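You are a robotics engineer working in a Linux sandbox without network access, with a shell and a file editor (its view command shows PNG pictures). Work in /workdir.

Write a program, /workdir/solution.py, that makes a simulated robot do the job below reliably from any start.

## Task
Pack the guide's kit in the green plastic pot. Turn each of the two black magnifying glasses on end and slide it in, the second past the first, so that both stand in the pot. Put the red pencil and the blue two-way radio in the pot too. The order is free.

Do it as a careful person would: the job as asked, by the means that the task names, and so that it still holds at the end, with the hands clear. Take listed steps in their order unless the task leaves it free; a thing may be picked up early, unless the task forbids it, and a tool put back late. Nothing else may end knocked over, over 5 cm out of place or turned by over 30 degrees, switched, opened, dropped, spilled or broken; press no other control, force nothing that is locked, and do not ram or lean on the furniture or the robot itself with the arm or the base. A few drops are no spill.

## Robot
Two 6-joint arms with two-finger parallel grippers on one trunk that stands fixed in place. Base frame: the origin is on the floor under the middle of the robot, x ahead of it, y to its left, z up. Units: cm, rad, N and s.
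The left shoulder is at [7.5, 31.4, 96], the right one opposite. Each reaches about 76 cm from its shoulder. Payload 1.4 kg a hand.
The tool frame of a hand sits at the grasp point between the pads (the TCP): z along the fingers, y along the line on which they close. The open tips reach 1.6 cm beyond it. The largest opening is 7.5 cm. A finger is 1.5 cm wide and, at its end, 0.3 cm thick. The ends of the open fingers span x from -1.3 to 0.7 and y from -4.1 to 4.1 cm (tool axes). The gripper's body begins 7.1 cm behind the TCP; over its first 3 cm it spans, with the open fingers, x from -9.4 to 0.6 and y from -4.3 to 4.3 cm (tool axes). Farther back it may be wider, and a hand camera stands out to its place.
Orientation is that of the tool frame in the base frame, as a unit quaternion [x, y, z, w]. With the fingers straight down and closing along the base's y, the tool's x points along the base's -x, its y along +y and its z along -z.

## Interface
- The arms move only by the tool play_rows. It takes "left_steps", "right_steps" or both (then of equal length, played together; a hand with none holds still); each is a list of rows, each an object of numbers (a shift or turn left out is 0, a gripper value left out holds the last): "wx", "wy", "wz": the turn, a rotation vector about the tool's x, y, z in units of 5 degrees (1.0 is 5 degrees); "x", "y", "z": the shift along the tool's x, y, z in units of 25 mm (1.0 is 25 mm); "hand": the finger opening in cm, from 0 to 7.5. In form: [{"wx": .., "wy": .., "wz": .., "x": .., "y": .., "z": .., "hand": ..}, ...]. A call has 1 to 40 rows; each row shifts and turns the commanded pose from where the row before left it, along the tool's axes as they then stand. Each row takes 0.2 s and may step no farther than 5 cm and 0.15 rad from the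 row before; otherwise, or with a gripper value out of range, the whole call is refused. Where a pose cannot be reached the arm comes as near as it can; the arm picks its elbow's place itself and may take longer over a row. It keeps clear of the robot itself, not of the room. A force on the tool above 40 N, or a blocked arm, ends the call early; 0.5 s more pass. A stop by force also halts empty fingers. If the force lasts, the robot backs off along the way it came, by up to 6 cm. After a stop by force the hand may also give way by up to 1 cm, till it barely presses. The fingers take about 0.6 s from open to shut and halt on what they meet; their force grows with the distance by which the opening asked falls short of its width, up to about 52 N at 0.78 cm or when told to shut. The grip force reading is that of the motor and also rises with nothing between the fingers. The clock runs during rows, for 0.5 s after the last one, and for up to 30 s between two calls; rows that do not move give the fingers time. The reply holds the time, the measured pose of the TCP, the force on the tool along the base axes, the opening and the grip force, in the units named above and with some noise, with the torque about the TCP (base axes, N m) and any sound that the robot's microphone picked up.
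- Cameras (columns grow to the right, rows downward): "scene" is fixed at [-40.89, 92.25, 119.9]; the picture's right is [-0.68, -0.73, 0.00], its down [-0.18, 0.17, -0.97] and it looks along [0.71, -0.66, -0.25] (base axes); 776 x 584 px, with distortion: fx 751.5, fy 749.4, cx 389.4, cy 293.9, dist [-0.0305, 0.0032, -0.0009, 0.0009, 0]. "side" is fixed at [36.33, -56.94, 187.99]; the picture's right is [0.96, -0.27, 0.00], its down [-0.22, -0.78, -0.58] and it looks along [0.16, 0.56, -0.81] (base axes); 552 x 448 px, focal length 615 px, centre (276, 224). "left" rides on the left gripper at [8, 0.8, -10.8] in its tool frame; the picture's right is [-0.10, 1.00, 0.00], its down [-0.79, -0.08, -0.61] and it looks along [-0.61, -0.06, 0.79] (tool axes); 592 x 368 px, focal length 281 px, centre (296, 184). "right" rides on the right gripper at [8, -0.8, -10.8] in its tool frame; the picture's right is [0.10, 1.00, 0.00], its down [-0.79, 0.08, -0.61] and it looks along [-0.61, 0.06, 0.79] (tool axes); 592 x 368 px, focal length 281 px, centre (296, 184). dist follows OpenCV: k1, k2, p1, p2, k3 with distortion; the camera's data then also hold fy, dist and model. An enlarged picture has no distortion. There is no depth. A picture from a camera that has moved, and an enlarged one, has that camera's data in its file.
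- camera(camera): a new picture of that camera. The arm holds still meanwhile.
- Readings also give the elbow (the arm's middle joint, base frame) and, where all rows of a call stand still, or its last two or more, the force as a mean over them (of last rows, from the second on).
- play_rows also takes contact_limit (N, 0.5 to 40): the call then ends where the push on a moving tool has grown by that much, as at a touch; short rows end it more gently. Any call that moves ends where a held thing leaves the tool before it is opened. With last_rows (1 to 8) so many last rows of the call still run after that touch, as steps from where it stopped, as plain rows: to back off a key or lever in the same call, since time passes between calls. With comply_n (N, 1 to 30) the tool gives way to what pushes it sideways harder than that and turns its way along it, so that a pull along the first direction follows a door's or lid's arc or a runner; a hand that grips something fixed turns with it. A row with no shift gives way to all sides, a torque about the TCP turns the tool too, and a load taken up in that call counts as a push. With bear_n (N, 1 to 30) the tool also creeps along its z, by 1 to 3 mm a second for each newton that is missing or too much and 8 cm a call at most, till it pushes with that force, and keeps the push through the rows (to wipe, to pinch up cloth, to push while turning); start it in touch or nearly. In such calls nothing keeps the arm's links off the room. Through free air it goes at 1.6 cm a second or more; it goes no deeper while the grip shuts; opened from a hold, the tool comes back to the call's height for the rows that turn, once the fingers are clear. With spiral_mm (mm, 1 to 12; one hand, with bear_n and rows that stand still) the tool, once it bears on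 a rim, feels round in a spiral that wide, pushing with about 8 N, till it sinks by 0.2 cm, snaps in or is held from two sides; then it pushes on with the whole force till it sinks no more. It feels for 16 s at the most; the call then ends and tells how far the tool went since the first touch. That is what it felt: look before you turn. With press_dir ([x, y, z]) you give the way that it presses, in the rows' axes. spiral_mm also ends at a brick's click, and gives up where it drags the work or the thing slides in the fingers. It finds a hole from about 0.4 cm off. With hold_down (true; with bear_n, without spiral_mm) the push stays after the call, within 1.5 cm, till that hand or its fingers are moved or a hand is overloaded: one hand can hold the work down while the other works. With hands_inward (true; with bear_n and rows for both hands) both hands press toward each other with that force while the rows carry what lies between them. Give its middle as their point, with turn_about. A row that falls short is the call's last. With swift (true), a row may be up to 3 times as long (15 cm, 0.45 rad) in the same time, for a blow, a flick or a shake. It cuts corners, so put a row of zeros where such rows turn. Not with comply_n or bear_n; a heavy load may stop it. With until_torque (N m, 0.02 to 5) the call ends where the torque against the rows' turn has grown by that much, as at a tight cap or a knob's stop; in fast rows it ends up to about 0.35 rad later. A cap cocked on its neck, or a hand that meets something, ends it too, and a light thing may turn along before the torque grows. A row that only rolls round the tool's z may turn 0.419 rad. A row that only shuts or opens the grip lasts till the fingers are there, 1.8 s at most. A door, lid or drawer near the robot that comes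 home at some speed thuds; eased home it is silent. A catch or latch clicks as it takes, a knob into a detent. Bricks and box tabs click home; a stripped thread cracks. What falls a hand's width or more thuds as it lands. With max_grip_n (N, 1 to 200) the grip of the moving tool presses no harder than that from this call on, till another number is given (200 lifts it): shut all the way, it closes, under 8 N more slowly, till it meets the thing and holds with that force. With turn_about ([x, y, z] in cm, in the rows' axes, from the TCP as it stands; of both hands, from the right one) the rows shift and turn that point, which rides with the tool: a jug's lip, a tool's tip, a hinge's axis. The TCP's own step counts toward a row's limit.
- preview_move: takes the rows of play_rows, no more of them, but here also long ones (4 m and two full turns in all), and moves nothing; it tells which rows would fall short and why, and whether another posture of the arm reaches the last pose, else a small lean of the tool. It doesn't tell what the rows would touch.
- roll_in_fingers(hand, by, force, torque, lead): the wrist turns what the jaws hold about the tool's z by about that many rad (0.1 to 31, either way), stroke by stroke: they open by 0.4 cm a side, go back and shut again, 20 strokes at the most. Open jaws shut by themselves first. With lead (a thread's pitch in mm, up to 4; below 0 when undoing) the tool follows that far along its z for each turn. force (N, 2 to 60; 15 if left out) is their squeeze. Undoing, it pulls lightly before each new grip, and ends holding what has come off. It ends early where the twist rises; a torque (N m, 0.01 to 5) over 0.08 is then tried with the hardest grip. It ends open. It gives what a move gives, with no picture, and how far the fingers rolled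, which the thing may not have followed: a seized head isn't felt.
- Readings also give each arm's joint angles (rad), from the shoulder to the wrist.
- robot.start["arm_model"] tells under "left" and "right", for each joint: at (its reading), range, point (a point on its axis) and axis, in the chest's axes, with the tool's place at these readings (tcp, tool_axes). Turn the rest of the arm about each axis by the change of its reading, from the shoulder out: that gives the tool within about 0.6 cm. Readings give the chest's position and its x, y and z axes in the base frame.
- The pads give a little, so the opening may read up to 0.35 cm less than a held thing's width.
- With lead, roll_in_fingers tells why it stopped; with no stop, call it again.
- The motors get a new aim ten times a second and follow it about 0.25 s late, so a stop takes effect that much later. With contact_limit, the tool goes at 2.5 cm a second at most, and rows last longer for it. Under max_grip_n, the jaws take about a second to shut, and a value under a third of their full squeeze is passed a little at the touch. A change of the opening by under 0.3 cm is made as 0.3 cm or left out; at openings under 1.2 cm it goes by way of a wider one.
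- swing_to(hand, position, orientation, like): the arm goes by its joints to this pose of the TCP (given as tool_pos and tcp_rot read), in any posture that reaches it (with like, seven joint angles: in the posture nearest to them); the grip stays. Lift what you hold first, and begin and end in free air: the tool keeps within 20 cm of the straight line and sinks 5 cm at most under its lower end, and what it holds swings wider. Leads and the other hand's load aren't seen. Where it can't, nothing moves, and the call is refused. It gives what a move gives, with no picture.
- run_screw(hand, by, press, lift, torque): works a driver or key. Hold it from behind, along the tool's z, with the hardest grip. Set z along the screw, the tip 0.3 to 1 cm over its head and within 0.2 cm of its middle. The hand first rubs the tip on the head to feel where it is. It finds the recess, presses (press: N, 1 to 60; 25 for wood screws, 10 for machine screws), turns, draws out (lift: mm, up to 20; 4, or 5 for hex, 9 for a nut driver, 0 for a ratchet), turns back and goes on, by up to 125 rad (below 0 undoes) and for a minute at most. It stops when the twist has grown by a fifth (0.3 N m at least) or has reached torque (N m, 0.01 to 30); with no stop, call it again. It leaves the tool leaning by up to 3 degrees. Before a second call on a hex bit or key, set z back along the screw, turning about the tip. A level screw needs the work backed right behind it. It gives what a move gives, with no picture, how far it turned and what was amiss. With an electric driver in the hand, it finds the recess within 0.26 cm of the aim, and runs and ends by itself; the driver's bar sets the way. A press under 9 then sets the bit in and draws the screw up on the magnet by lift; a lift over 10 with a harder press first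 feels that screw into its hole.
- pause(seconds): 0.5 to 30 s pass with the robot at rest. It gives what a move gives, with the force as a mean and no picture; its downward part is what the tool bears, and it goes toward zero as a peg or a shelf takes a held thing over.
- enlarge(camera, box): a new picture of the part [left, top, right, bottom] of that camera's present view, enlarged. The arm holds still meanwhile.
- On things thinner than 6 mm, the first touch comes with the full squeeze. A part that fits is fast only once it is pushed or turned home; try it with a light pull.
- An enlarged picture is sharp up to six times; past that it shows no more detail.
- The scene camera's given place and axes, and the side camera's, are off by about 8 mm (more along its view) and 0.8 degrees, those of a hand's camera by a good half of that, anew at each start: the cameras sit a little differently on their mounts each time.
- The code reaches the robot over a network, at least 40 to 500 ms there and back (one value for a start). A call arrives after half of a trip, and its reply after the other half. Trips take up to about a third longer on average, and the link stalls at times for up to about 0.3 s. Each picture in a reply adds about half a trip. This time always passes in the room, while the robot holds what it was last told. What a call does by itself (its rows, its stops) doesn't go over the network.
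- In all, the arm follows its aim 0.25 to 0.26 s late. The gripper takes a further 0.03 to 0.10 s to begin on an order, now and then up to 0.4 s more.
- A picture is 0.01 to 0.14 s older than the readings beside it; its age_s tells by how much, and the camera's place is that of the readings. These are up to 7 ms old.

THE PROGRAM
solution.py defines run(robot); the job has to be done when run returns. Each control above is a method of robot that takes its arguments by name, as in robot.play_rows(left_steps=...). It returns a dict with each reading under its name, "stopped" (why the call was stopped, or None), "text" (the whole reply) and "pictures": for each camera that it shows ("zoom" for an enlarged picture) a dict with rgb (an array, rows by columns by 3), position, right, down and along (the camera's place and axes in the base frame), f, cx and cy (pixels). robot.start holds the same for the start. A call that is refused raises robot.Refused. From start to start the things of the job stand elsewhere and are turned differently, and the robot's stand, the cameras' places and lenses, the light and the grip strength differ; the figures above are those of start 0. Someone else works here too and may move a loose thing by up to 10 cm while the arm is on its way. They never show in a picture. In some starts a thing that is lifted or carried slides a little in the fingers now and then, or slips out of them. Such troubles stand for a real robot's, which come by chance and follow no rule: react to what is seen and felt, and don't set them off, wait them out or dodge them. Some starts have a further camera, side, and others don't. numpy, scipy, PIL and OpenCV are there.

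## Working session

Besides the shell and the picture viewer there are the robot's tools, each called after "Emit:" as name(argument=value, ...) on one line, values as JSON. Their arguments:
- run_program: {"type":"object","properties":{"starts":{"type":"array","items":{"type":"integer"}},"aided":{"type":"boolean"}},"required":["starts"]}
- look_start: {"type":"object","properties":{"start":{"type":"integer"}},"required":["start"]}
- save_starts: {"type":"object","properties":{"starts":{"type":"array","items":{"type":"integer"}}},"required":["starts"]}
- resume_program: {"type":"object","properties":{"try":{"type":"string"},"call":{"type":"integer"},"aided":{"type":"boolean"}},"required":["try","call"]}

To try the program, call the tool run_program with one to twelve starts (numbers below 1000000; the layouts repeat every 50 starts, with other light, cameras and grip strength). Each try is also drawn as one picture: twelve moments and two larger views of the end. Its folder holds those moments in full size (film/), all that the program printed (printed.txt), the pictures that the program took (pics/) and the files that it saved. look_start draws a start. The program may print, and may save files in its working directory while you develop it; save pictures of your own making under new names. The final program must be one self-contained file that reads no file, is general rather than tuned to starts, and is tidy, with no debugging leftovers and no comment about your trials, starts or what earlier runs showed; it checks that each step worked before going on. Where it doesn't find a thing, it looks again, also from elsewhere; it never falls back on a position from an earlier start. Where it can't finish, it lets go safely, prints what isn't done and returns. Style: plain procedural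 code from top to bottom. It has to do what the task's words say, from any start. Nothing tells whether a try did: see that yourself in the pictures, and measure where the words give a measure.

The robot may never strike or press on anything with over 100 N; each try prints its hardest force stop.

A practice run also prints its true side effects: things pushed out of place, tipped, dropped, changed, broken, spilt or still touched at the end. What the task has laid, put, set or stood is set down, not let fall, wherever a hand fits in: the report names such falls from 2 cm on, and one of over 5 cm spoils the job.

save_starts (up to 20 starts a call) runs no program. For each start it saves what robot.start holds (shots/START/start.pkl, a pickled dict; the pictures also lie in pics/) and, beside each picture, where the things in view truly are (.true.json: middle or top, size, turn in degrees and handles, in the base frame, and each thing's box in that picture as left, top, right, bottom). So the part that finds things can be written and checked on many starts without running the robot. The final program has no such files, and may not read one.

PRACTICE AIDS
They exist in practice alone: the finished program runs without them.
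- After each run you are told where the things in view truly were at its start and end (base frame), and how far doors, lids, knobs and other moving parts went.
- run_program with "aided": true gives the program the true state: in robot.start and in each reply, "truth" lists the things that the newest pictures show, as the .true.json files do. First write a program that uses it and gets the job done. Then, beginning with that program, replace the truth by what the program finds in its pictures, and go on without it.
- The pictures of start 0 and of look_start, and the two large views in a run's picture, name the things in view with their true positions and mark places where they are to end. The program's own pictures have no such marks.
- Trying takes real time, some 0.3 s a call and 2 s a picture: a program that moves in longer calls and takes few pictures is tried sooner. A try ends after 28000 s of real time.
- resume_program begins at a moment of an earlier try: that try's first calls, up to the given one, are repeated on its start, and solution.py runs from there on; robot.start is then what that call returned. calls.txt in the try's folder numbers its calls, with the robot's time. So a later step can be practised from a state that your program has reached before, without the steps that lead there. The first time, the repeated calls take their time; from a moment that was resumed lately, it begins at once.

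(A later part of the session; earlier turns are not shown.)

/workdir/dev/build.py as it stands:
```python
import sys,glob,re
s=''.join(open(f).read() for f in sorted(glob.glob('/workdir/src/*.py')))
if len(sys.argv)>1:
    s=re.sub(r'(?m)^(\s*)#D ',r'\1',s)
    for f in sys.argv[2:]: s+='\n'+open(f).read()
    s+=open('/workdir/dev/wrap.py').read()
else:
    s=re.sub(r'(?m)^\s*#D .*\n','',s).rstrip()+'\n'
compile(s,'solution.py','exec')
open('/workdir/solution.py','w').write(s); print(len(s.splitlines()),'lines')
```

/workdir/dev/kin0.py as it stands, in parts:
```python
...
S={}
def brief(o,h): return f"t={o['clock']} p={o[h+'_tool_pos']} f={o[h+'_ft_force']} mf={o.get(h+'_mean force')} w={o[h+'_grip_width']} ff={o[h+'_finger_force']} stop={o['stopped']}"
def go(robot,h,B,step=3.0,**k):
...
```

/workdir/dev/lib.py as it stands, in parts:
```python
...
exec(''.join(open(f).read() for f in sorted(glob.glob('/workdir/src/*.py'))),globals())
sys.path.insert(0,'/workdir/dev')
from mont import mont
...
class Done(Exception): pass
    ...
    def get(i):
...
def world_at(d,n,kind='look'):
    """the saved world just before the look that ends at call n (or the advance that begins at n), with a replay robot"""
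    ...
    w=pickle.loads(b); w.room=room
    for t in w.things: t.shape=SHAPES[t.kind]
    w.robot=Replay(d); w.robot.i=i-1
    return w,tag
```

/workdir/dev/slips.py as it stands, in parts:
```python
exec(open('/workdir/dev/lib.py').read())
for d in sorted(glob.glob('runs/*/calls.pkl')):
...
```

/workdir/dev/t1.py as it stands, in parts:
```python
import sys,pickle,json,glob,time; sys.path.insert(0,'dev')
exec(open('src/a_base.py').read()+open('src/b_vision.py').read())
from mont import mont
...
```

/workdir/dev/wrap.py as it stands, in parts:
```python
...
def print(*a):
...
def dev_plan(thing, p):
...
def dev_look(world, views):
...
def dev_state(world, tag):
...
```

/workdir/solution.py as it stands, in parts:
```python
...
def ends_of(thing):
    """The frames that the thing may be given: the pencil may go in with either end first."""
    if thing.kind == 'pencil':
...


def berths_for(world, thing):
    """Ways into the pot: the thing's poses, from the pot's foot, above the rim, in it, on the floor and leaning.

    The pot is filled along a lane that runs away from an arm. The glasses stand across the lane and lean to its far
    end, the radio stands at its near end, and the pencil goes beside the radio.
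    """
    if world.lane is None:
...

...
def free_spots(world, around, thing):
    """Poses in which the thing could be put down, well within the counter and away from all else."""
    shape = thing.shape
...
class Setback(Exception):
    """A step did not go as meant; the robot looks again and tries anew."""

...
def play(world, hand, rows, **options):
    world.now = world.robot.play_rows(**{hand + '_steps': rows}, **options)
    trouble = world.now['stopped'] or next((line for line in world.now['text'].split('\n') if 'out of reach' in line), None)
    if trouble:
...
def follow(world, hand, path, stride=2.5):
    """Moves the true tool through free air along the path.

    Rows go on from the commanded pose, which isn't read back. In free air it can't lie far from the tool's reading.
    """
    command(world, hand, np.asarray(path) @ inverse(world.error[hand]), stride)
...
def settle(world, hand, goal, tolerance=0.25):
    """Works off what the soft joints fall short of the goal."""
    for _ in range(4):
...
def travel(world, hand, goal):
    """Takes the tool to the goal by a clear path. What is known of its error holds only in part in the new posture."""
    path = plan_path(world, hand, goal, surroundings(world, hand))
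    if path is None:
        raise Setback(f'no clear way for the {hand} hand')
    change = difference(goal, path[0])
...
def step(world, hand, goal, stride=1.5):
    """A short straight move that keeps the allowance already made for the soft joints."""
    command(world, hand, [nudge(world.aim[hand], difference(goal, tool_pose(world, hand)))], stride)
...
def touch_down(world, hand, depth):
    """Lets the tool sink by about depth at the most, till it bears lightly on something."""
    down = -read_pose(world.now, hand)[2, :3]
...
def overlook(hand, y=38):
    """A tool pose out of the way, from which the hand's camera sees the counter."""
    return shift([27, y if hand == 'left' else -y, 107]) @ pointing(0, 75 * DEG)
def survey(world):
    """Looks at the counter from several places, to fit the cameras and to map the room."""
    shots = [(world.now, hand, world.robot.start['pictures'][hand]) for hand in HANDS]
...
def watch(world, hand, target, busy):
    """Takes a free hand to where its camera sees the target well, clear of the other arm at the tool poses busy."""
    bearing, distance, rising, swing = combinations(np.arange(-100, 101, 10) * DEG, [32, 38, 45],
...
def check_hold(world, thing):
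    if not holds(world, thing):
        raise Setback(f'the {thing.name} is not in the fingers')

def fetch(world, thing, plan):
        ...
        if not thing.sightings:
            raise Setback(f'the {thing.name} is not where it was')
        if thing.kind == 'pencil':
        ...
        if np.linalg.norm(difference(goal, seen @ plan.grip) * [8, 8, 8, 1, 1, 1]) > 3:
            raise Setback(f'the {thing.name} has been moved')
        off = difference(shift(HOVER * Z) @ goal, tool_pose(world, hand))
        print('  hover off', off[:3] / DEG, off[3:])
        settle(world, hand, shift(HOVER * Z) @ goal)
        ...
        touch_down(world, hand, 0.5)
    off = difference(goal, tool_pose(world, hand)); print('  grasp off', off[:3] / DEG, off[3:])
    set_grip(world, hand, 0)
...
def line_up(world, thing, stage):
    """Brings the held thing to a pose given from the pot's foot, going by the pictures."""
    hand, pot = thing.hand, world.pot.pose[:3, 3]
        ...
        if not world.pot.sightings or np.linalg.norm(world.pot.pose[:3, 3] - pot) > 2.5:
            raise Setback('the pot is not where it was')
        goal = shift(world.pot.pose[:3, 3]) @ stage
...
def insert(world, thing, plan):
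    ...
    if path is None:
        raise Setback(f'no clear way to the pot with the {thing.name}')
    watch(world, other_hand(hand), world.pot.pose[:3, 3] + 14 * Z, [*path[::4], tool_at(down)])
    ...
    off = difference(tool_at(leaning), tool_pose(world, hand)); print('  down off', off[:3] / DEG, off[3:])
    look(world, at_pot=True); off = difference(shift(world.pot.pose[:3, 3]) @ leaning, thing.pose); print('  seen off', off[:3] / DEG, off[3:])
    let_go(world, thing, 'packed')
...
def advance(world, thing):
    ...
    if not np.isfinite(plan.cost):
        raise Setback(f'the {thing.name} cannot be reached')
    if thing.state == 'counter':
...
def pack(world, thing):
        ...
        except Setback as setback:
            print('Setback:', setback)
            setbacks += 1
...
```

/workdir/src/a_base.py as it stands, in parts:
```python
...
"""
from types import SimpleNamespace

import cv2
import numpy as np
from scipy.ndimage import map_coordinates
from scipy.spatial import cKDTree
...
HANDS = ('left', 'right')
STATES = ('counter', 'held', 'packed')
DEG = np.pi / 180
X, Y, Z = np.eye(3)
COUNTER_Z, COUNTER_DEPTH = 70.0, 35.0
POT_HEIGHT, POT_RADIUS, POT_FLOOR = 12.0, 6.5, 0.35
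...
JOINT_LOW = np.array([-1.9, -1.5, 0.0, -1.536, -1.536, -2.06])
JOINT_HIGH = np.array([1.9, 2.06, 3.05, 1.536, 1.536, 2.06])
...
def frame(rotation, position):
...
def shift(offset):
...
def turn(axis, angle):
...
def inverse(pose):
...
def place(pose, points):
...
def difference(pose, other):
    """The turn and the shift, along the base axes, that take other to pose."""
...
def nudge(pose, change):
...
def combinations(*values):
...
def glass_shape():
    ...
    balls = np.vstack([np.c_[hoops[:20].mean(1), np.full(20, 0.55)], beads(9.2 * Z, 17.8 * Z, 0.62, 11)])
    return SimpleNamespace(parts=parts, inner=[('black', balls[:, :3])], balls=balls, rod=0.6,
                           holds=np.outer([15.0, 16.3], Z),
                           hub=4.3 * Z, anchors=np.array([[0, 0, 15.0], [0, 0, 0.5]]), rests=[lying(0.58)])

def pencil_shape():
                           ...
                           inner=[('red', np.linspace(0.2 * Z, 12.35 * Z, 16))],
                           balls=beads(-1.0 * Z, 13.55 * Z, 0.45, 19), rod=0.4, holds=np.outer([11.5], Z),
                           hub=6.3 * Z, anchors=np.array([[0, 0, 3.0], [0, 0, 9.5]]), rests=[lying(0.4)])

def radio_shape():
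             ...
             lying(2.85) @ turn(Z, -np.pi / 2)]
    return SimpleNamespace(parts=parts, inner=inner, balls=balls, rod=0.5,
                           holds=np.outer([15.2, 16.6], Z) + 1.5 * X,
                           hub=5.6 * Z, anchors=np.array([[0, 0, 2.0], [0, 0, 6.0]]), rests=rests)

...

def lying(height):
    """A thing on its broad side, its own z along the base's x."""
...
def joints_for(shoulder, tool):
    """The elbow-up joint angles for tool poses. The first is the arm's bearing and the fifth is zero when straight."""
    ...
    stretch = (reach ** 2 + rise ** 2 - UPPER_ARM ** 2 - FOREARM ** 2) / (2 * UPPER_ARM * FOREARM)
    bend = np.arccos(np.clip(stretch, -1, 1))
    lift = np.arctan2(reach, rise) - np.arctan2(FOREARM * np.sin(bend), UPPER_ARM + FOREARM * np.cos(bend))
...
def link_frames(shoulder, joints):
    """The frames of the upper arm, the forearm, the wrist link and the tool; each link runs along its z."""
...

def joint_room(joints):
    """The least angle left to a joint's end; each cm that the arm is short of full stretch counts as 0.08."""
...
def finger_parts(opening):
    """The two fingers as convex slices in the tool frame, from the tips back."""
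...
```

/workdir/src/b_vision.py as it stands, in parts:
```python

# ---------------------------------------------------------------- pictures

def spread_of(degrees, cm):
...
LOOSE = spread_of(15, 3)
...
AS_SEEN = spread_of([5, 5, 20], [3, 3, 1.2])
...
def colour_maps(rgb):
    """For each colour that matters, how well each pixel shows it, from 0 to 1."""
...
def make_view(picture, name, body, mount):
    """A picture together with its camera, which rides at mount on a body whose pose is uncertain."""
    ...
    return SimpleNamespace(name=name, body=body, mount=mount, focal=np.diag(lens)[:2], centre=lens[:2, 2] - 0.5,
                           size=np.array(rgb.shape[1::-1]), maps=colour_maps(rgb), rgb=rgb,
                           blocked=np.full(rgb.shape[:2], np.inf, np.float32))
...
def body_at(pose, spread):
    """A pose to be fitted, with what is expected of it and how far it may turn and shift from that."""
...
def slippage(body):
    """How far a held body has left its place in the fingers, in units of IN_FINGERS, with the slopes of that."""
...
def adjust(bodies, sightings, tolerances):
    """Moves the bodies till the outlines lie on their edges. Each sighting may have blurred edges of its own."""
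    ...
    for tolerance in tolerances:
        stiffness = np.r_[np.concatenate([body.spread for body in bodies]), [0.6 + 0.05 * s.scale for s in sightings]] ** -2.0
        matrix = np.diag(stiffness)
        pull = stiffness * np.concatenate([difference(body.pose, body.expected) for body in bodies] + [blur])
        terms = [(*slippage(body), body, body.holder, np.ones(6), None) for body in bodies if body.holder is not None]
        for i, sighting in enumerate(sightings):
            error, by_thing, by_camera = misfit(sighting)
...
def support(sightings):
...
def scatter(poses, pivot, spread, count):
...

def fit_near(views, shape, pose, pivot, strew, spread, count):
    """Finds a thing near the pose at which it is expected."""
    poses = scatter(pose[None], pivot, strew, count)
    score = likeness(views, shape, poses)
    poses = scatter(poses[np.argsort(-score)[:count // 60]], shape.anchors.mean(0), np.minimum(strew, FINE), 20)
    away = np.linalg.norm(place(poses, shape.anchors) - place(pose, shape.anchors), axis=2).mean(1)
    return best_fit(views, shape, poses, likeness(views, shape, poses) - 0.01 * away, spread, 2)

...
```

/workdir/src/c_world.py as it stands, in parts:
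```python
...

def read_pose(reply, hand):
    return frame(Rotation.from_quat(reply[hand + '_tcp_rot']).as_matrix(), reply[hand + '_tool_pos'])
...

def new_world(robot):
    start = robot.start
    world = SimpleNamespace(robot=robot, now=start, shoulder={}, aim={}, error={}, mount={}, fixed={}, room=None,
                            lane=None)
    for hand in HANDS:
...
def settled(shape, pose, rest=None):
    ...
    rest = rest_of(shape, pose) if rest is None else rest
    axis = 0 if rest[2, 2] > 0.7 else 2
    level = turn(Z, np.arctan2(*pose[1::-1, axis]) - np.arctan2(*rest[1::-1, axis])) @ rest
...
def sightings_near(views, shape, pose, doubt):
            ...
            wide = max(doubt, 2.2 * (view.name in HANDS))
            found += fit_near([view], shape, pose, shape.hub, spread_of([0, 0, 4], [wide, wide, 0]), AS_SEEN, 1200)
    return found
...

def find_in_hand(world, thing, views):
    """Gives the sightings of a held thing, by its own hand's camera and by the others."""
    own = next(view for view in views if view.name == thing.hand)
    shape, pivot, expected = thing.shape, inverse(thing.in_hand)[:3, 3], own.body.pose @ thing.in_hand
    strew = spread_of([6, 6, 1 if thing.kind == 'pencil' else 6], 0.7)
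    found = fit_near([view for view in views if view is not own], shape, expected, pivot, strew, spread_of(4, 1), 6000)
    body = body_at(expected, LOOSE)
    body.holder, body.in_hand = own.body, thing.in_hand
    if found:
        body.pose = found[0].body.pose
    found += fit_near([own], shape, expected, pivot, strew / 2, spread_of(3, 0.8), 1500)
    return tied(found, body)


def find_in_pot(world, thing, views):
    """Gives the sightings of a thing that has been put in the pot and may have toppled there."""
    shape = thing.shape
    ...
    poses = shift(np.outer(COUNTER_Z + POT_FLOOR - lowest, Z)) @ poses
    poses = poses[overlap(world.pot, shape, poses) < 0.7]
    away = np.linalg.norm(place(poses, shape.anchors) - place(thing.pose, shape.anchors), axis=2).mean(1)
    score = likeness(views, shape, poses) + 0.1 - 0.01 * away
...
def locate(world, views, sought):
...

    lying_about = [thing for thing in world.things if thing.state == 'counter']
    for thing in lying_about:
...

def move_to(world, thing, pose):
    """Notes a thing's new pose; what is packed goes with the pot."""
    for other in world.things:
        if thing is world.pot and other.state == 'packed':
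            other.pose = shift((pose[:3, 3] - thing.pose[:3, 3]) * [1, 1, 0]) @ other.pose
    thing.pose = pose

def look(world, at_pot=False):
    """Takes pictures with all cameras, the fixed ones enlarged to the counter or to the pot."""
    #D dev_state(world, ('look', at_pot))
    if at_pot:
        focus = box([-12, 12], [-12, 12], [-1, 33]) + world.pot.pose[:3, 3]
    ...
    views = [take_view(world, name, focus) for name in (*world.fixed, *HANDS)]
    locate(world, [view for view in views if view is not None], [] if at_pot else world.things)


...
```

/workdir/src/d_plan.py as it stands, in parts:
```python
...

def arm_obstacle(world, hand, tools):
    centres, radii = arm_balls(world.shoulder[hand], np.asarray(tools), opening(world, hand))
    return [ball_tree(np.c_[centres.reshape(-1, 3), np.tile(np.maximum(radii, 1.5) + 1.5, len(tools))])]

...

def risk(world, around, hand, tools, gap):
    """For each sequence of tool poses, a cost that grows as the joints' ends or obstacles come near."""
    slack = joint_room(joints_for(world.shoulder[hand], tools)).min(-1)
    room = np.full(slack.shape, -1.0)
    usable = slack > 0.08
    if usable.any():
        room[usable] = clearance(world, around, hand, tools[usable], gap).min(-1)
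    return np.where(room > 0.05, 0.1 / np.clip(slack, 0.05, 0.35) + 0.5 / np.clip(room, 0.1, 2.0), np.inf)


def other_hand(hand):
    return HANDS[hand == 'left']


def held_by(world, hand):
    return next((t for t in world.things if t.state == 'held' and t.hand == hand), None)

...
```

```bash
cd /workdir && cp -r src src_v1 && python3 - <<'E'
import re
def sub(f,a,b,n=1):
    s=open(f).read(); assert s.count(a)>=1,(f,a); open(f,'w').write(s.replace(a,b) if n==0 else s.replace(a,b,n))
A='src/a_base.py'
sub(A,"from types import SimpleNamespace\n","from contextlib import suppress\nfrom types import SimpleNamespace\n")
sub(A,"from scipy.ndimage","from scipy.linalg import block_diag\nfrom scipy.ndimage")
sub(A,"STATES = ('counter', 'held', 'packed')\n","")
sub(A,"""balls=balls, rod=0.6,
                           holds=np.outer([15.0, 16.3], Z),
                           hub=4.3 * Z, anchors""","""balls=balls, hub=4.3 * Z,
                           anchors""")
sub(A,"""0.45, 19), rod=0.4, holds=np.outer([11.5], Z),
                           hub=6.3 * Z, anchors""","""0.45, 19), hub=6.3 * Z,
                           anchors""")
sub(A,"""balls=balls, rod=0.5,
                           holds=np.outer([15.2, 16.6], Z) + 1.5 * X,
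                           hub=5.6 * Z, anchors""","""balls=balls, hub=5.6 * Z,
                           anchors""")
sub(A,"np.clip(stretch, -1, 1))","np.clip(stretch, -1, 0.955))")
sub(A,'''def joint_room(''','''def within_reach(shoulder, tools):
    """The nearest poses that keep off the joints' ends."""
    return link_frames(shoulder, np.clip(joints_for(shoulder, tools), JOINT_LOW + 0.02, JOINT_HIGH - 0.02))[3]


def joint_room(''')
sub(A,'''def lying(height):''','''def upright(rest):
    return rest[2, 2] > 0.7


def lying(height):''')
B='src/b_vision.py'
sub(B,"maps=colour_maps(rgb), rgb=rgb,","maps=colour_maps(rgb),")
sub(B,"""        stiffness = np.r_[np.concatenate([body.spread for body in bodies]), [0.6 + 0.05 * s.scale for s in sightings]] ** -2.0
""","""        stiffness = np.concatenate([body.spread for body in bodies] + [[0.6 + 0.05 * s.scale for s in sightings]]) ** -2
""")
sub(B,"""        terms = [(*slippage(body), body, body.holder, np.ones(6), None) for body in bodies if body.holder is not None]
""","""        terms = []
        for body in bodies:
            if body.holder is not None:
                error, by_thing, by_holder = slippage(body)
                terms.append((error, by_thing, by_holder, body, body.holder, 1 / (1 + (error / 1.5) ** 2), None))
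""")
sub(B,'''def fit_near(views, shape, pose, pivot, strew, spread, count):
    """Finds a thing near the pose at which it is expected."""
    poses = scatter(pose[None], pivot, strew, count)
''','''def fit_near(views, shape, guesses, pivot, strew, spread, count):
    """Finds a thing near one of the guessed poses, of which the first is the likeliest."""
    poses = scatter(np.array(guesses), pivot, strew, count)
''')
sub(B,"place(pose, shape.anchors), axis=2).mean(1)\n    return best_fit","place(guesses[0], shape.anchors), axis=2).mean(1)\n    return best_fit")
C='src/c_world.py'
sub(C,"""room=None,
                            lane=None)""","""room=None,
                            lane=None, failures={hand: [] for hand in HANDS})""")
sub(C,"axis = 0 if rest[2, 2] > 0.7 else 2","axis = 0 if upright(rest) else 2")
sub(C,"fit_near([view], shape, pose, shape.hub, spread_of([0, 0, 4], [wide, wide, 0]), AS_SEEN, 1200)","fit_near([view], shape, [pose], shape.hub, spread_of([0, 0, 4], [wide, wide, 0]), AS_SEEN, 1200)")
s=open(C).read()
a=s.index("def find_in_hand("); b=s.index("def find_in_pot(")
s=s[:a]+'''def find_in_hand(world, thing, views):
    """Gives the sightings of a held thing, which may have swung or rolled in the fingers."""
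    own = next(view for view in views if view.name == thing.hand)
    shape, pivot, expected = thing.shape, inverse(thing.in_hand)[:3, 3], own.body.pose @ thing.in_hand
    swung = own.body.pose @ turn(Y, np.array([-30, -15, 15, 30]) * DEG) @ thing.in_hand
    rolled = expected @ shift(pivot) @ turn(Z, np.array([-20, 20]) * DEG) @ shift(-pivot)
    strew = spread_of([6, 6, 1 if thing.kind == 'pencil' else 6], 0.7)
    found = fit_near([view for view in views if view is not own], shape, [expected, expected, *swung, *rolled], pivot,
                     strew, spread_of(4, 1), 3000)
    body = body_at(found[0].body.pose if found else expected, LOOSE)
    body.holder, body.in_hand = own.body, thing.in_hand
    found += fit_near([own], shape, [expected, body.pose], pivot, strew / 2, spread_of(3, 0.8), 1500)
    return tied(found, body)


'''+s[b:]
s=s.replace("""    poses = poses[overlap(world.pot, shape, poses) < 0.7]
""","""    through = overlap(world.pot, shape, poses)
    poses = poses[through < max(through.min(), 0) + 0.7]
""")
a=s.index("    lying_about = [thing"); b=s.index("def move_to(")
s=s[:a]+'''    for thing in in_state(world, 'counter'):
        note(thing, [] if thing.pose is None else find_in_place(thing, views, bodies, sightings))
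        if thing is world.pot and not thing.sightings:
            note(thing, find_anywhere(thing, views, bodies, sightings))
    for thing in in_state(world, 'held'):
        note(thing, find_in_hand(world, thing, views))
    for thing in in_state(world, 'packed'):
        note(thing, find_in_pot(world, thing, views))
    for thing in sought:
        if thing is not world.pot and not thing.sightings:
            found = find_anywhere(thing, views, bodies, sightings)
            if thing.state == 'counter' or support(found) > 1.2:
                thing.state = 'counter'
                note(thing, found)
    adjust(bodies, [s for s in sightings if s.error < 2.5], (0.1, 0.05))
    for view in views:
        if view.name in HANDS:
            error = difference(inverse(view.read) @ view.body.pose, np.eye(4))
            world.error[view.name] = nudge(np.eye(4), np.clip(error, -MOST_ERROR, MOST_ERROR))
    for thing in world.things:
        thing.sightings = [s for s in thing.sightings if s.error < 2.5]
        if thing.sightings:
            thing.pose = thing.sightings[0].body.pose
    for thing in in_state(world, 'held'):
        if thing.sightings:
            thing.in_hand = inverse(tool_pose(world, thing.hand)) @ thing.pose
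        thing.pose = tool_pose(world, thing.hand) @ thing.in_hand
    #D dev_look(world, views)


'''+s[b:]
s=s.replace('''    for other in world.things:
        if thing is world.pot and other.state == 'packed':
''','''    if thing is world.pot:
        for other in in_state(world, 'packed'):
''')
s=s.replace('''def look(world, at_pot=False):
    """Takes pictures with all cameras, the fixed ones enlarged to the counter or to the pot."""
    #D dev_state(world, ('look', at_pot))
''','''def look(world, at_pot=False, doubted=()):
    """Takes pictures with all cameras, the fixed ones enlarged to the counter or to the pot.

    The doubted things are looked for on the counter even if they should be in the pot.
    """
    #D dev_state(world, ('look', at_pot))
''')
s=s.replace("""    locate(world, [view for view in views if view is not None], [] if at_pot else world.things)
""","""    sought = [] if at_pot else in_state(world, 'counter') + [thing for thing in doubted if thing.state == 'packed']
    locate(world, [view for view in views if view is not None], sought)
""")
s=s.replace('''def read_pose(reply''','''MOST_ERROR = spread_of(8, 2)


def read_pose(reply''')
s=s.replace('''def new_world(robot):''','''def in_state(world, state):
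    """The things that are on the 'counter', 'held' or 'packed'."""
    return [thing for thing in world.things if thing.state == state]


def new_world(robot):''')
open(C,'w').write(s)
D='src/d_plan.py'
s=open(D).read()
a=s.index("def risk("); b=s.index("def other_hand(")
s=s[:a]+'''def risk(world, around, hand, tools, gap):
    """For each sequence of tool poses, a cost that grows near the joints' ends, obstacles and what failed before."""
    slack = joint_room(joints_for(world.shoulder[hand], tools)).min(-1)
    room = np.full(slack.shape, -1.0)
    usable = slack > 0.08
    if usable.any():
        room[usable] = clearance(world, around, hand, tools[usable], gap).min(-1)
    cost = 0.1 / np.clip(slack, 0.05, 0.35) + 0.5 / np.clip(room, 0.15, 2.0) + 12 * np.maximum(0.15 - room, 0)
    for failed in world.failures[hand]:
        cost += np.exp(-(((tools[..., 0, :3, :] - failed[:3]) * [4, 4, 4, 0.4]) ** 2).sum((-1, -2)))
    return np.where(room > -0.7, cost, np.inf)


'''+s[b:]
s=s.replace("def arm_obstacle(world, hand, tools):","def arm_obstacle(world, hand, tools, margin):").replace("np.maximum(radii, 1.5) + 1.5, len","np.maximum(radii, 1.5) + margin, len")
s=s.replace("next((t for t in world.things if t.state == 'held' and t.hand == hand), None)","next((thing for thing in in_state(world, 'held') if thing.hand == hand), None)")
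open(D,'w').write(s)
E
cat > src/d_plan2.py <<'E'


# ---------------------------------------------------------------- choosing grips and places

HOVER = 4.5
TRANSFER_COST = 2.0


def hold_on(thing, rest):
    """How a thing is taken as it rests: the points, best first, its width there and the opening to come with.

    Each is taken by its rod, except for a fallen radio, which would swing round its antenna.
    """
    if thing.kind == 'glass':
        points, width, gap = np.outer([15.0, 16.3, 12.0], Z), 1.2, 3.2
    elif thing.kind == 'pencil':
        points, width, gap = np.outer([11.5, 7.0], Z), 0.8, 3.2
    elif upright(rest):
        points, width, gap = np.outer([15.2, 16.6], Z) + 1.5 * X, 1.0, 5.0
    else:
        points, width, gap = np.outer([8.0, 6.0], Z), 5.7 if abs(rest[2, 1]) > 0.7 else 3.3, 7.5
    return SimpleNamespace(points=points, width=width, gap=gap, rod=width < 2)


def grips_for(thing, rest):
    """Tool poses in the thing's frame that take it as it rests, and a cost for each."""
    hold = hold_on(thing, rest)
    if upright(rest):
        point, bearing, dip, flip = combinations(range(len(hold.points)), np.arange(0, 360, 15) * DEG,
                                                 np.arange(0, 91, 10) * DEG, [0, 1])
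        cost = 0.3 * flip + 0.4 * np.abs(dip - 35 * DEG)
    else:
        point, tilt, dip, flip = combinations(range(len(hold.points)), np.arange(-24, 25, 6) * DEG if hold.rod else [0],
                                              np.arange(-42, 43, 6) * DEG, [0, 1])
        bearing = np.arctan2(-rest[2, 1], -rest[2, 0]) + tilt
        cost = 7 * tilt ** 2 + 0.3 * (dip - (0 if hold.rod else 30 * DEG)) ** 2
    grips = shift(hold.points[point]) @ pointing(bearing, dip) @ turn(Z, flip * np.pi)
    tools = rest @ grips
    tips = np.vstack(finger_parts(hold.width + 0.3))
    spare = place(tools, tips)[..., 2].min(1) / np.maximum(-tools[:, 2, 2], 1e-3)
    return grips @ shift(np.minimum(spare, -0.2)[:, None] * Z), cost + 0.15 * point


def standoff(tools):
    """The poses from which the open hand closes in on these, and to which it draws back."""
    return shift(1.0 * Z) @ tools @ shift(-HOVER * Z)


def ends_of(thing):
    """The frames that the thing may be given: the pencil may go in with either end first."""
    if thing.kind == 'pencil':
        return [thing.pose, thing.pose @ shift(2 * thing.shape.hub) @ turn(Y, np.pi)]
    return [thing.pose]


def berths_for(world, around, thing):
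    """Ways into the pot: the thing's poses, from the pot's foot, above the rim, in it, on the floor and leaning.

    The pot is filled along a lane that runs away from an arm. The glasses stand across the lane and lean to its far
    end, the radio stands at its near end, and the pencil goes beside the radio.
    """
    first = world.lane is None or not in_state(world, 'packed')
    if first:
        ways = world.pot.pose[:3, 3] - np.array([world.shoulder[hand] for hand in HANDS])
        offset, lanes = combinations(np.arange(-20, 21, 10) * DEG, np.arctan2(ways[:, 1], ways[:, 0]))
        lanes, cost = lanes + offset, 2 * offset ** 2
    else:
        offset = np.arange(-10, 11, 10) * DEG
        lanes, cost = world.lane + offset, 12 * offset ** 2
    rolls, sides, floor, lean = np.array([-90, 90]) * DEG, [0.0], POT_FLOOR, 0.0
    if thing.kind == 'glass':
        entry, foot, lean = (0.0, 1.0, 10 * DEG) if first else (-1.2, -0.1, 10 * DEG)
    elif thing.kind == 'radio':
        entry, foot = -2.2, -2.1
    else:
        entry, foot, sides, rolls, floor = -1.6, -1.6, [-4.0, 4.0], np.arange(0, 360, 15) * DEG, 1.6
    lane, side, roll = combinations(range(len(lanes)), sides, rolls)
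    steps = [(entry, POT_HEIGHT + 3.5, 0), (entry, POT_HEIGHT - 4, 0), (foot, floor, 0), (foot, floor, lean)]
    berths = np.stack([turn(Z, lanes[lane]) @ shift(np.outer(side, Y) + [along, 0, height]) @ turn(Y, angle)
                       @ turn(Z, roll) for along, height, angle in steps], 1)
    centres = place(in_pot(world, berths[:, 1:3]), thing.shape.balls[:, :3])
    squeeze = np.maximum(-gaps(world, around, centres, thing.shape.balls[:, 3]).min(-1), 0).mean(-1)
    return berths, cost[lane] + 0.8 * squeeze, lanes[lane]


def in_pot(world, poses):
    return shift(world.pot.pose[:3, 3]) @ poses


def entry_costs(world, around, berths, grips, width):
    """For each hand, grip and berth: the risk of putting the thing in so and drawing back."""
    lowered = berths[None, :, 2] @ grips[:, None]
    usable = (lowered[..., 2, 0] < 0.2) & (lowered[..., 2, 3] > POT_HEIGHT)
    grip, berth = np.nonzero(usable)
    tools = in_pot(world, berths[berth][:, [0, 2, 3]]) @ grips[grip][:, None]
    tools = np.concatenate([tools, standoff(tools[:, -1:])], 1)
    costs = np.full((2,) + usable.shape, np.inf)
    for i, hand in enumerate(HANDS):
        costs[i][usable] = risk(world, around, hand, tools, width + 1.2)
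    return costs


def reach_costs(world, around, poses, grips, gap):
    """For each hand, pose of the thing and grip: the risk of taking it up or putting it down so."""
    tools = poses[:, None] @ grips
    tools = np.stack([tools, shift(HOVER * Z) @ tools, standoff(tools)], 2)
    return np.array([risk(world, around, hand, tools, gap) for hand in HANDS])


def free_spots(world, around, thing, rest):
    """Poses in which the thing could be put down, well within the counter and away from all else."""
    shape = thing.shape
    x, y, yaw = combinations(np.arange(world.room.front + 7, world.room.wall - 6, 5), np.arange(-32, 40, 6),
                             np.arange(0, 360, 30) * DEG)
    middle = place(rest, shape.balls[:, :3]).mean(0) * [1, 1, 0]
    poses = shift(np.c_[x, y, np.full(len(x), COUNTER_Z)]) @ turn(Z, yaw) @ shift(-middle) @ rest
    centres = place(poses, shape.balls[:, :3])
    room = np.minimum(gaps(world, around, centres, shape.balls[:, 3]).min(1), inset(world, centres).min(1) - 1)
    cost = 2.5 / np.clip(room, 0.1, 6) + 0.01 * np.linalg.norm(centres.mean(1) - middle_of(thing), axis=1)
    best = np.argsort(cost)[:np.clip((room > 1.8).sum(), 10, 400)]
    return poses[best], cost[best]


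def onward_plan(world, thing):
    """The best hand and grip for the thing, or the ones that it has, and the best way on.

    That leads straight into the pot, or to a spot on the counter from which one or two more grips get it there.
    """
    around = obstacles(world, thing)
    rests = [thing.rest] if thing.hold.rod else [thing.shape.rests[0], thing.rest]
    grips, costs = zip(*(grips_for(thing, rest) for rest in rests))
    grips, taking = np.concatenate(grips), np.where(block_diag(*map(np.ones_like, costs)), block_diag(*costs), np.inf)
    if thing.state == 'held':
        grips, taking = np.concatenate([grips, [inverse(thing.in_hand)]]), np.c_[taking, [np.inf] * len(rests)]
        first = np.full((2, len(grips)), np.inf)
        first[HANDS.index(thing.hand), -1] = 0
    else:
        lies = settled(thing.shape, thing.pose, thing.rest)
        first = reach_costs(world, around, lies[None], grips, thing.hold.gap)[:, 0] + taking[-1]
    berths, berth_cost, lanes = berths_for(world, around, thing)
    entry = entry_costs(world, around, berths, grips, hold_on(thing, rests[0]).width) + berth_cost
    total = first[..., None] + entry
    h, g, b = np.unravel_index(total.argmin(), total.shape)
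    plan = SimpleNamespace(cost=total[h, g, b], hand=HANDS[h], grip=grips[g], berth=berths[b], lane=lanes[b], spot=None)
    if plan.cost < first.min() + entry.min() + TRANSFER_COST:
        return plan
    entry = entry.min(2)
    ranked = [np.argsort(c)[:min(np.isfinite(c).sum(), 14)] for c in (*first, *(entry + taking[0]), *taking)]
    useful = np.unique(np.concatenate(ranked))
    spots, spot_cost = zip(*(free_spots(world, around, thing, rest) for rest in rests))
    taking = np.repeat(taking[:, useful], [len(some) for some in spots], 0)
    spots, spot_cost, onward = np.concatenate(spots), np.concatenate(spot_cost), entry[:, useful]
    reach = reach_costs(world, around, spots, grips[useful], thing.hold.gap)
    for _ in range(2):
        worth = spot_cost + TRANSFER_COST + (reach + taking + onward[:, None]).min((0, 2))
        onward = np.minimum(onward, (reach + worth[:, None]).min(1))
    total = first[:, None, useful] + reach + worth[:, None]
    h, p, g = np.unravel_index(total.argmin(), total.shape)
    if total[h, p, g] < plan.cost:
        plan = SimpleNamespace(cost=total[h, p, g], hand=HANDS[h], grip=grips[useful[g]], berth=None, spot=spots[p])
    return plan


def give_frame(thing, pose):
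    thing.pose, thing.rest = pose, rest_of(thing.shape, pose)
    thing.hold = hold_on(thing, thing.rest)


def plan_fetch(world, thing):
    """The best plan for a thing on the counter. The thing is given the frame that the plan is for."""
    plans = []
    for pose in ends_of(thing):
        give_frame(thing, pose)
        plans.append((onward_plan(world, thing), pose))
    plan, pose = min(plans, key=lambda p: p[0].cost)
    give_frame(thing, pose)
    return plan
E
cat > src/e_move.py <<'E'


# ---------------------------------------------------------------- moving

SMALL_STEP = spread_of(8, 2)
PRESSED = 1.5  # how far the command lies beyond the tool when it bears lightly


class Setback(Exception):
    """A step did not go as meant; the robot looks again and tries anew."""


def rows_through(start, poses, stride):
    rows = []
    for pose in poses:
        change = difference(pose, start)
        count = int(max(np.linalg.norm(change[3:]) / stride, np.linalg.norm(change[:3]) / (0.045 * stride))) + 1
        for _ in range(count):
            local = change.reshape(2, 3) @ start[:3, :3] / count / [[5 * DEG], [2.5]]
            rows.append(dict(zip(('wx', 'wy', 'wz', 'x', 'y', 'z'), local.ravel().tolist())))
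            start = nudge(start, change / count)
    return rows


def play(world, hand, rows, **options):
    try:
        world.now = world.robot.play_rows(**{hand + '_steps': rows}, **options)
        fell_short = [line for line in world.now['text'].split('\n') if 'out of reach' in line]
        trouble = world.now['stopped'] or ' '.join(fell_short)
    except world.robot.Refused as refusal:
        trouble = str(refusal)
    if trouble:
        world.aim = {either: read_pose(world.now, either) for either in HANDS}
        raise Setback(trouble)


def command(world, hand, aims, stride=2.5):
    aims = within_reach(world.shoulder[hand], np.asarray(aims))
    rows = rows_through(world.aim[hand], aims, stride)
    world.aim[hand] = aims[-1]
    for first in range(0, len(rows), 40):
        play(world, hand, rows[first:first + 40])


def follow(world, hand, path, stride=2.5):
    """Moves the true tool through free air along the path.

    Rows go on from the commanded pose, which isn't read back. In free air it can't lie far from the tool's reading.
    """
    command(world, hand, np.asarray(path) @ inverse(world.error[hand]), stride)
    read = read_pose(world.now, hand)[:3, 3]
    world.aim[hand] = frame(world.aim[hand][:3, :3], read + np.clip(world.aim[hand][:3, 3] - read, -0.7, 0.7))


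def settle(world, hand, goal, tolerance=0.25):
    """Works off what the soft joints fall short of the goal."""
    for _ in range(4):
        short = difference(goal, tool_pose(world, hand))
        if np.linalg.norm(short[3:]) < tolerance and np.linalg.norm(short[:3]) < tolerance * 4 * DEG:
            return
        command(world, hand, [nudge(world.aim[hand], 0.8 * np.clip(short, -SMALL_STEP, SMALL_STEP))])


def surroundings(world, hand):
    other = other_hand(hand)
    return obstacles(world) + arm_obstacle(world, other, [tool_pose(world, other)], 1.5)


def travel(world, hand, goal):
    """Takes the tool to the goal by a clear path. What is known of its error holds only in part in the new posture."""
    path = plan_path(world, hand, goal, surroundings(world, hand))
    if path is None:
        raise Setback(f'no clear way for the {hand} hand')
    change = difference(goal, path[0])
    far = np.linalg.norm(change[3:]) + 20 * np.linalg.norm(change[:3]) + np.ptp(path[:, 2, 3])
    if far > 15:
        world.error[hand] = nudge(np.eye(4), difference(world.error[hand], np.eye(4)) * np.repeat([0.7, 0.4], 3))
    follow(world, hand, path[2::2] if far > 30 else path[4::4], 2.5 if held_by(world, hand) else 3.0)


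def step(world, hand, goal, stride=1.5):
    """A short straight move that keeps the allowance already made for the soft joints."""
    command(world, hand, [nudge(world.aim[hand], difference(goal, tool_pose(world, hand)))], stride)
    #D print('  step lag', difference(goal, tool_pose(world, hand))[3:])
    if np.linalg.norm(difference(goal, tool_pose(world, hand))[3:]) > 3:
        raise Setback(f'something is in the way of the {hand} hand')


def rise(world, hand, height):
    follow(world, hand, [shift(height * Z) @ tool_pose(world, hand)], 1.5)


def withdraw(world, hand):
    follow(world, hand, [standoff(tool_pose(world, hand))], 1.5)


def touch_down(world, hand, depth):
    """Lets the tool sink by about depth at the most, till it bears lightly on something."""
    down = -read_pose(world.now, hand)[2, :3]
    play(world, hand, [{'z': 0.0}] * int(depth / 0.32 + 3), bear_n=3, press_dir=down.tolist())
    world.aim[hand] = frame(world.aim[hand][:3, :3], read_pose(world.now, hand)[:3, 3] - PRESSED * Z)


def set_grip(world, hand, gap):
    if abs(opening(world, hand) - gap) > 0.3:
        play(world, hand, [{'hand': float(gap)}])
E
cat > src/f_act.py <<'E'


# ---------------------------------------------------------------- looking about

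def overlook(hand, aside=38):
    """A tool pose out of the way, from which the hand's camera sees the counter."""
    return shift([26, aside if hand == 'left' else -aside, 103]) @ pointing(0, 75 * DEG)


def survey(world):
    """Looks at the counter from several places, to fit the cameras and to map the room."""
    shots = [(world.now, hand, world.now['pictures'][hand]) for hand in HANDS]
    for hand in HANDS:
        raised = shift(max(102 - tool_pose(world, hand)[2, 3], 0) * Z) @ tool_pose(world, hand)
        with suppress(Setback):
            follow(world, hand, [raised, overlook(hand)], 3.0)
    for hand in HANDS:
        for aside in (6, 38):
            with suppress(Setback):
                follow(world, hand, [overlook(hand, aside)], 3.0)
            shots.append((world.now, hand, world.robot.camera(camera=hand)['pictures'][hand]))
        calibrate_mount(world, hand, [picture for _, name, picture in shots if name == hand])
    views = [take_view(world, name) for name in world.fixed]
    for readings, hand, picture in shots:
        world.now = readings
        views.append(view_from(world, hand, picture))
    locate(world, views, world.things)
    map_room(world, [view for view in views if view.name in HANDS])
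    for view in views:
        if view.name in world.fixed and sum(s.view is view for t in world.things for s in t.sightings) > 2:
            world.fixed[view.name].pose, world.fixed[view.name].spread = view.body.pose, spread_of(0.15, 0.2)
    world.error = {hand: np.eye(4) for hand in HANDS}


def park(world, hand):
    if np.linalg.norm(difference(tool_pose(world, hand), overlook(hand))[3:]) > 3:
        travel(world, hand, overlook(hand))
    set_grip(world, hand, 7.5)


def search(world, thing):
    """Looks for a thing that is out of sight, from one place after another."""
    if not thing.sightings:
        look(world, doubted=[thing])
    for hand, aside in [('left', 38), ('left', 6), ('right', 6), ('left', 22), ('right', 22)]:
        if thing.sightings:
            return
        park(world, other_hand(hand))
        travel(world, hand, overlook(hand, aside))
        set_grip(world, hand, 7.5)
        look(world, doubted=[thing])


def watch(world, hand, target, busy):
    """Takes a free hand to where its camera sees the target well, clear of the other arm at the tool poses busy."""
    bearing, distance, rising, swing = combinations(np.arange(-100, 101, 10) * DEG, [32, 38, 45],
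                                                    np.array([25, 35, 45, 55]) * DEG, np.array([-15, 0, 15]) * DEG)
    eyes = target - distance[:, None] * pointing(bearing, rising)[:, :3, 2]
    tools = shift(eyes) @ pointing(bearing + swing, rising + 27 * DEG) @ shift(-world.mount[hand][:3, 3])
    around = obstacles(world) + arm_obstacle(world, other_hand(hand), busy, 4.5)
    cost = risk(world, around, hand, tools[:, None], 7.5) * 3
    lines = eyes[:, None] + (target - eyes)[:, None] * np.linspace(0.1, 0.6, 8)[:, None]
    cost += np.maximum(2 - gaps(world, around, lines, 0.0).min(1), 0) * 0.3
    apart = np.abs(np.sin(bearing - np.arctan2(busy[-1][1, 2], busy[-1][0, 2])))
    cost += 1.5 * (1 - apart) + 0.03 * distance + 1.5 * np.abs(rising - 38 * DEG) + np.abs(swing)
    for goal in tools[np.argsort(cost)[:min((cost < 12).sum(), 8)]]:
        if plan_path(world, hand, goal, surroundings(world, hand)) is not None:
            return travel(world, hand, goal)
    return park(world, hand)


# ---------------------------------------------------------------- taking and putting

def holds(world, thing):
    return 0.4 * thing.hold.width < opening(world, thing.hand) < thing.hold.width + 0.6


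def check_hold(world, thing):
    if not holds(world, thing):
        raise Setback(f'the {thing.name} is not in the fingers')


def close_in(world, thing, hand, grip):
    """Brings the open hand to the standoff of its grip, going by the pictures. Gives the grip's tool pose."""
    seen = settled(thing.shape, thing.pose, thing.rest)
    travel(world, hand, standoff(seen @ grip))
    for _ in range(3):
        look(world)
        if not thing.sightings:
            raise Setback(f'the {thing.name} is not where it was')
        thing.pose = max(ends_of(thing), key=lambda pose: pose[:3, 2] @ seen[:3, 2])
        goal = settled(thing.shape, thing.pose, thing.rest) @ grip
        if np.linalg.norm(difference(goal, seen @ grip) * [8, 8, 8, 1, 1, 1]) > 3:
            raise Setback(f'the {thing.name} has been moved')
        off = difference(standoff(goal), tool_pose(world, hand))
        #D print('  hover off', off[:3] / DEG, off[3:])
        settle(world, hand, standoff(goal))
        if np.linalg.norm(off * [15, 15, 15, 1, 1, 1]) < 1.2:
            break
    return goal


def fetch(world, thing, hand, grip):
    """Takes a thing from the counter and lifts it a little. For a lying rod the fingertips feel for the counter."""
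    park(world, other_hand(hand))
    set_grip(world, hand, thing.hold.gap)
    flat = thing.hold.rod and not upright(thing.rest)
    goal = shift(1.2 * flat * Z) @ close_in(world, thing, hand, grip)
    step(world, hand, goal)
    settle(world, hand, goal)
    if flat:
        touch_down(world, hand, 2.0)
        set_grip(world, hand, thing.hold.width + 0.8)
        touch_down(world, hand, 0.5)
    #D off = difference(shift(-1.2 * flat * Z) @ goal, tool_pose(world, hand)); print('  grasp off', off[:3] / DEG, off[3:])
    thing.state, thing.hand, thing.in_hand = 'held', hand, inverse(grip)
    set_grip(world, hand, 0)
    #D print('  width', opening(world, hand), world.now[hand + '_finger_force'])
    check_hold(world, thing)
    rise(world, hand, 3.5)
    check_hold(world, thing)


def note_release(world, thing):
    """Notes that a thing has left the fingers, into the pot or onto the counter."""
    thing.pose, thing.hand, thing.sightings = tool_pose(world, thing.hand) @ thing.in_hand, None, []
    thing.state = 'packed' if over_pot(world, thing) else 'counter'
    if thing.state == 'counter':
        thing.pose = settled(thing.shape, thing.pose)


def over_pot(world, thing):
    return np.linalg.norm((middle_of(thing) - world.pot.pose[:3, 3])[:2]) < POT_RADIUS - 0.5


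def let_go(world, thing):
    hand = thing.hand
    note_release(world, thing)
    play(world, hand, [{'hand': thing.hold.width + gap} for gap in (0.4, 1.2)])


def put_down(world, thing, spot):
    hand = thing.hand
    park(world, other_hand(hand))
    travel(world, hand, shift(HOVER * Z) @ spot @ inverse(thing.in_hand))
    check_hold(world, thing)
    look(world)
    goal = spot @ inverse(thing.in_hand)
    settle(world, hand, shift(HOVER * Z) @ goal, 0.6)
    step(world, hand, shift(1.2 * Z) @ goal)
    settle(world, hand, shift(1.2 * Z) @ goal)
    touch_down(world, hand, 2.5)
    let_go(world, thing)
    set_grip(world, hand, thing.hold.gap)
    withdraw(world, hand)
    look(world)


def line_up(world, thing, stage):
    """Brings the held thing to a pose given from the pot's foot, going by the pictures."""
    pot = world.pot.pose[:3, 3]
    for _ in range(4):
        look(world, at_pot=True)
        check_hold(world, thing)
        if not world.pot.sightings or np.linalg.norm(world.pot.pose[:3, 3] - pot) > 2.5:
            raise Setback('the pot is not where it was')
        off = np.linalg.norm(difference(in_pot(world, stage), thing.pose) * [10, 10, 4, 1, 1, 0.15])
        #D d = difference(in_pot(world, stage), thing.pose); print('  line up', d[:3] / DEG, d[3:])
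        if off < 0.55:
            return
        settle(world, thing.hand, in_pot(world, stage) @ inverse(thing.in_hand), 0.2)
    if off > 1.8:
        raise Setback(f'the {thing.name} cannot be lined up with the pot')


def insert(world, thing, berth):
    """Slides the held thing down into the pot and lets it go once it is seen to be on the floor, or nearly."""
    hand = thing.hand
    above, within, down, leaning = berth

    def tool_at(stage, height=0.0):
        return shift(height * Z) @ in_pot(world, stage) @ inverse(thing.in_hand)

    path = plan_path(world, hand, tool_at(above), obstacles(world))
    if path is None:
        raise Setback(f'no clear way to the pot with the {thing.name}')
    busy = [*path[::4], standoff(tool_at(leaning)), tool_at(down)]
    watch(world, other_hand(hand), world.pot.pose[:3, 3] + 14 * Z, busy)
    travel(world, hand, tool_at(above))
    line_up(world, thing, above)
    lowered = np.array([tool_at(down), tool_at(leaning)])
    if clearance(world, surroundings(world, hand), hand, lowered, opening(world, hand)).min() < -1:
        raise Setback(f'no room for the hand as the {thing.name} now sits in it')
    step(world, hand, tool_at(within))
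    line_up(world, thing, within)
    step(world, hand, tool_at(down, 1.5))
    settle(world, hand, tool_at(down, 1.0))
    step(world, hand, tool_at(leaning, 0.3), 1.0)
    for _ in range(3):
        look(world, at_pot=True)
        check_hold(world, thing)
        height = (thing.pose - in_pot(world, leaning))[2, 3]
        #D d = difference(in_pot(world, leaning), thing.pose); print('  seen off', d[:3] / DEG, d[3:])
        if height < 1.3:
            break
        step(world, hand, shift(-min(height - 0.3, 1.5) * Z) @ tool_pose(world, hand), 1.0)
    if height > 3:
        raise Setback(f'the {thing.name} does not go down into the pot')
    let_go(world, thing)
    withdraw(world, hand)
    look(world, at_pot=True)


# ---------------------------------------------------------------- the job

MOST_STEPS, MOST_SETBACKS = 24, 8


def back_off(world, hand):
    """Gets a hand clear of what it is near: a load goes straight up, an empty hand back along its fingers."""
    thing = held_by(world, hand)
    if thing is not None and holds(world, thing):
        thing.pose = tool_pose(world, hand) @ thing.in_hand
        lack = COUNTER_Z + POT_HEIGHT * over_pot(world, thing) + 3.5 - balls_of(thing)[:, 2].min()
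        if lack > 1:
            rise(world, hand, lack)
        return
    if thing is not None:
        note_release(world, thing)
        set_grip(world, hand, max(thing.hold.gap, min(opening(world, hand) + 1, 7.5)))
    tool = tool_pose(world, hand)
    if tool[2, 3] < COUNTER_Z + 4 or clearance(world, obstacles(world), hand, tool, opening(world, hand)) < 1.5:
        withdraw(world, hand)


def stand_back(world, doubted=()):
    """Takes the hands out of the way and finds out how things lie."""
    for hand in HANDS:
        with suppress(Setback):
            back_off(world, hand)
    for hand in HANDS * 2:
        if held_by(world, hand) is None:
            with suppress(Setback):
                park(world, hand)
    look(world, doubted=doubted)


def attempt(world, action, thing):
    """Runs an action and recovers if it meets a setback. Tells whether it went well."""
    try:
        action(world, thing)
    except Setback as setback:
        print('Setback:', setback)
        stand_back(world)
        return False
    return True


def advance(world, thing):
    """One step toward the pot: takes the thing up, or puts it down again or in. Only what works leaves no mark."""
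    #D dev_state(world, ('advance', thing.name))
    if thing.state == 'held':
        check_hold(world, thing)
    plan = plan_fetch(world, thing) if thing.state == 'counter' else onward_plan(world, thing)
    #D dev_plan(thing, plan)
    if not np.isfinite(plan.cost):
        raise Setback(f'the {thing.name} cannot be reached')
    failures = world.failures[plan.hand]
    if thing.state == 'counter':
        failures.append(thing.pose @ plan.grip)
        fetch(world, thing, plan.hand, plan.grip)
    elif plan.berth is None:
        failures.append(plan.spot @ plan.grip)
        put_down(world, thing, plan.spot)
    else:
        failures.append(in_pot(world, plan.berth[0]) @ plan.grip)
        if world.lane is None or not in_state(world, 'packed'):
            world.lane = plan.lane
        insert(world, thing, plan.berth)
    failures.pop()


def set_aside(world, thing):
    """Puts a held thing down on the best free spot that its hand reaches."""
    around, grip = obstacles(world, thing), inverse(thing.in_hand)
    spots, cost = free_spots(world, around, thing, thing.rest)
    cost += reach_costs(world, around, spots, grip[None], thing.hold.gap)[HANDS.index(thing.hand), :, 0]
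    world.failures[thing.hand].append(spots[cost.argmin()] @ grip)
    put_down(world, thing, spots[cost.argmin()])


def pack(world, thing):
    """Works on one thing till it is seen in the pot. After too many setbacks it is left on the counter."""
    world.failures, setbacks = {hand: [] for hand in HANDS}, 0
    for _ in range(MOST_STEPS):
        if thing.state != 'held':
            attempt(world, search, thing)
            if thing.state == 'packed' or not thing.sightings:
                return
        setbacks += not attempt(world, advance, thing)
        if setbacks >= MOST_SETBACKS:
            break
    for _ in range(4):
        if thing.state == 'held':
            attempt(world, set_aside, thing)


def packing_order(world):
    """What is left to pack: the glasses, the easier one first, then the radio, then the pencil."""
    def rank(thing):
        ease = plan_fetch(world, thing).cost if thing.kind == 'glass' and thing.pose is not None else np.inf
        return ('glass', 'radio', 'pencil').index(thing.kind), ease

    return sorted((thing for thing in in_state(world, 'counter') if thing is not world.pot), key=rank)


def run(robot):
    world = new_world(robot)
    survey(world)
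    attempt(world, search, world.pot)
    if world.pot.pose is None:
        print('Not done: the pot was not found.')
        return
    for _ in range(2):
        order = packing_order(world)
        for thing in order:
            if not in_state(world, 'held'):
                pack(world, thing)
        if order:
            stand_back(world, doubted=world.things)
    missing = [thing.name for thing in world.things[1:] if thing.state != 'packed']
    print('Not in the pot: ' + ', '.join(missing) if missing else 'The kit is packed.')
E
python3 - <<'E'
s=open('/workdir/dev/lib.py').read()
s=s.replace("sys.path.insert","_mv=make_view\ndef make_view(p,*a):\n    v=_mv(p,*a); v.rgb=p['rgb'] if p.get('dist') is None else cv2.undistort(p['rgb'],np.array([[p['f'],0,p['cx']],[0,p.get('fy',p['f']),p['cy']],[0,0,1]]),np.array(p['dist'],float)); return v\nsys.path.insert",1)
s=s.replace("    for t in w.things: t.shape","    if not hasattr(w,'failures'): w.failures={h:[] for h in HANDS}\n    for t in w.things: t.shape")
open('/workdir/dev/lib.py','w').write(s)
E
python3 dev/build.py dbg; cat > dev/t6.py <<'E'
exec(open('/workdir/dev/lib.py').read())
def describe(p):
    if not np.isfinite(p.cost): return 'NONE'
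    g=p.grip; dip=np.degrees(np.arcsin(-g[2,2])); 
    return f"{p.hand[0]}{'T' if p.berth is None else 'D'}{p.cost:.1f}/d{dip:.0f}/s{g[2,3]:.0f}"+('' if p.spot is None else f'/up{p.spot[2,2]:.0f}')
for run,n in (('39',128),('16',194),('16',232),('16',281),('16',330),('16',371),('0',160)):
    w,tag=world_at('runs/011_start'+run,n,'advance'); t=[t for t in w.things if t.name==tag[1]][0]
    if t.state!='counter': print('held'); continue
    o=''; t0=time.time()
    for k in range(4):
        p=plan_fetch(w,t); o+=' '+describe(p)
        if p.berth is not None: break
        t.pose=p.spot
    print(run,n,tag,o,time.time()-t0)
E
python3 dev/t6.py
```

```text
1670 lines
39 128 ('advance', 'radio')  rD11.6/d-0/s17 0.26833367347717285
16 194 ('advance', 'radio')  rT9.9/d-36/s8/up0 lT5.3/d42/s8/up1 rD1.6/d20/s15 3.5688982009887695
16 232 ('advance', 'radio')  rT9.3/d6/s8/up0 rT5.2/d24/s8/up1 rD1.6/d30/s15 3.3374316692352295
16 281 ('advance', 'radio')  rT5.7/d36/s8/up1 rD1.5/d30/s15 1.8694806098937988
16 330 ('advance', 'radio')  rT6.3/d30/s8/up1 rD1.7/d20/s15 1.735621690750122
16 371 ('advance', 'pencil')  rD1.8/d6/s12 1.9014437198638916
held
```

```bash
cd /workdir && cat > dev/main_survey.py <<'E'

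def run(robot):
    world = new_world(robot)
    survey(world)
    dev_state(world, ('advance', 'radio'))
    print('WALL', world.room.wall, [t.name for t in world.things if t.pose is None])
    if TOUCH:
        around = obstacles(world)
        for y in (-32, -26, -38, -20):
            goal = shift([world.room.wall - 5, y, 96]) @ pointing(0, 15 * DEG)
            if np.isfinite(risk(world, around, 'right', goal[None, None], 1.0))[0]: break
        set_grip(world, 'right', 0)
        travel(world, 'right', goal)
        look(world)
        play(world, 'right', [{'z': 0.0}] * 25, bear_n=3, press_dir=read_pose(world.now, 'right')[0, :3].tolist())
        tip = place(tool_pose(world, 'right'), np.vstack(finger_parts(0)))[:, 0].max()
        print('TIP', round(tip, 1), 'wall', world.room.wall, world.now['right_ft_force'])
TOUCH = True
E
python3 dev/build.py dbg dev/main_survey.py
```

```text
1689 lines
```

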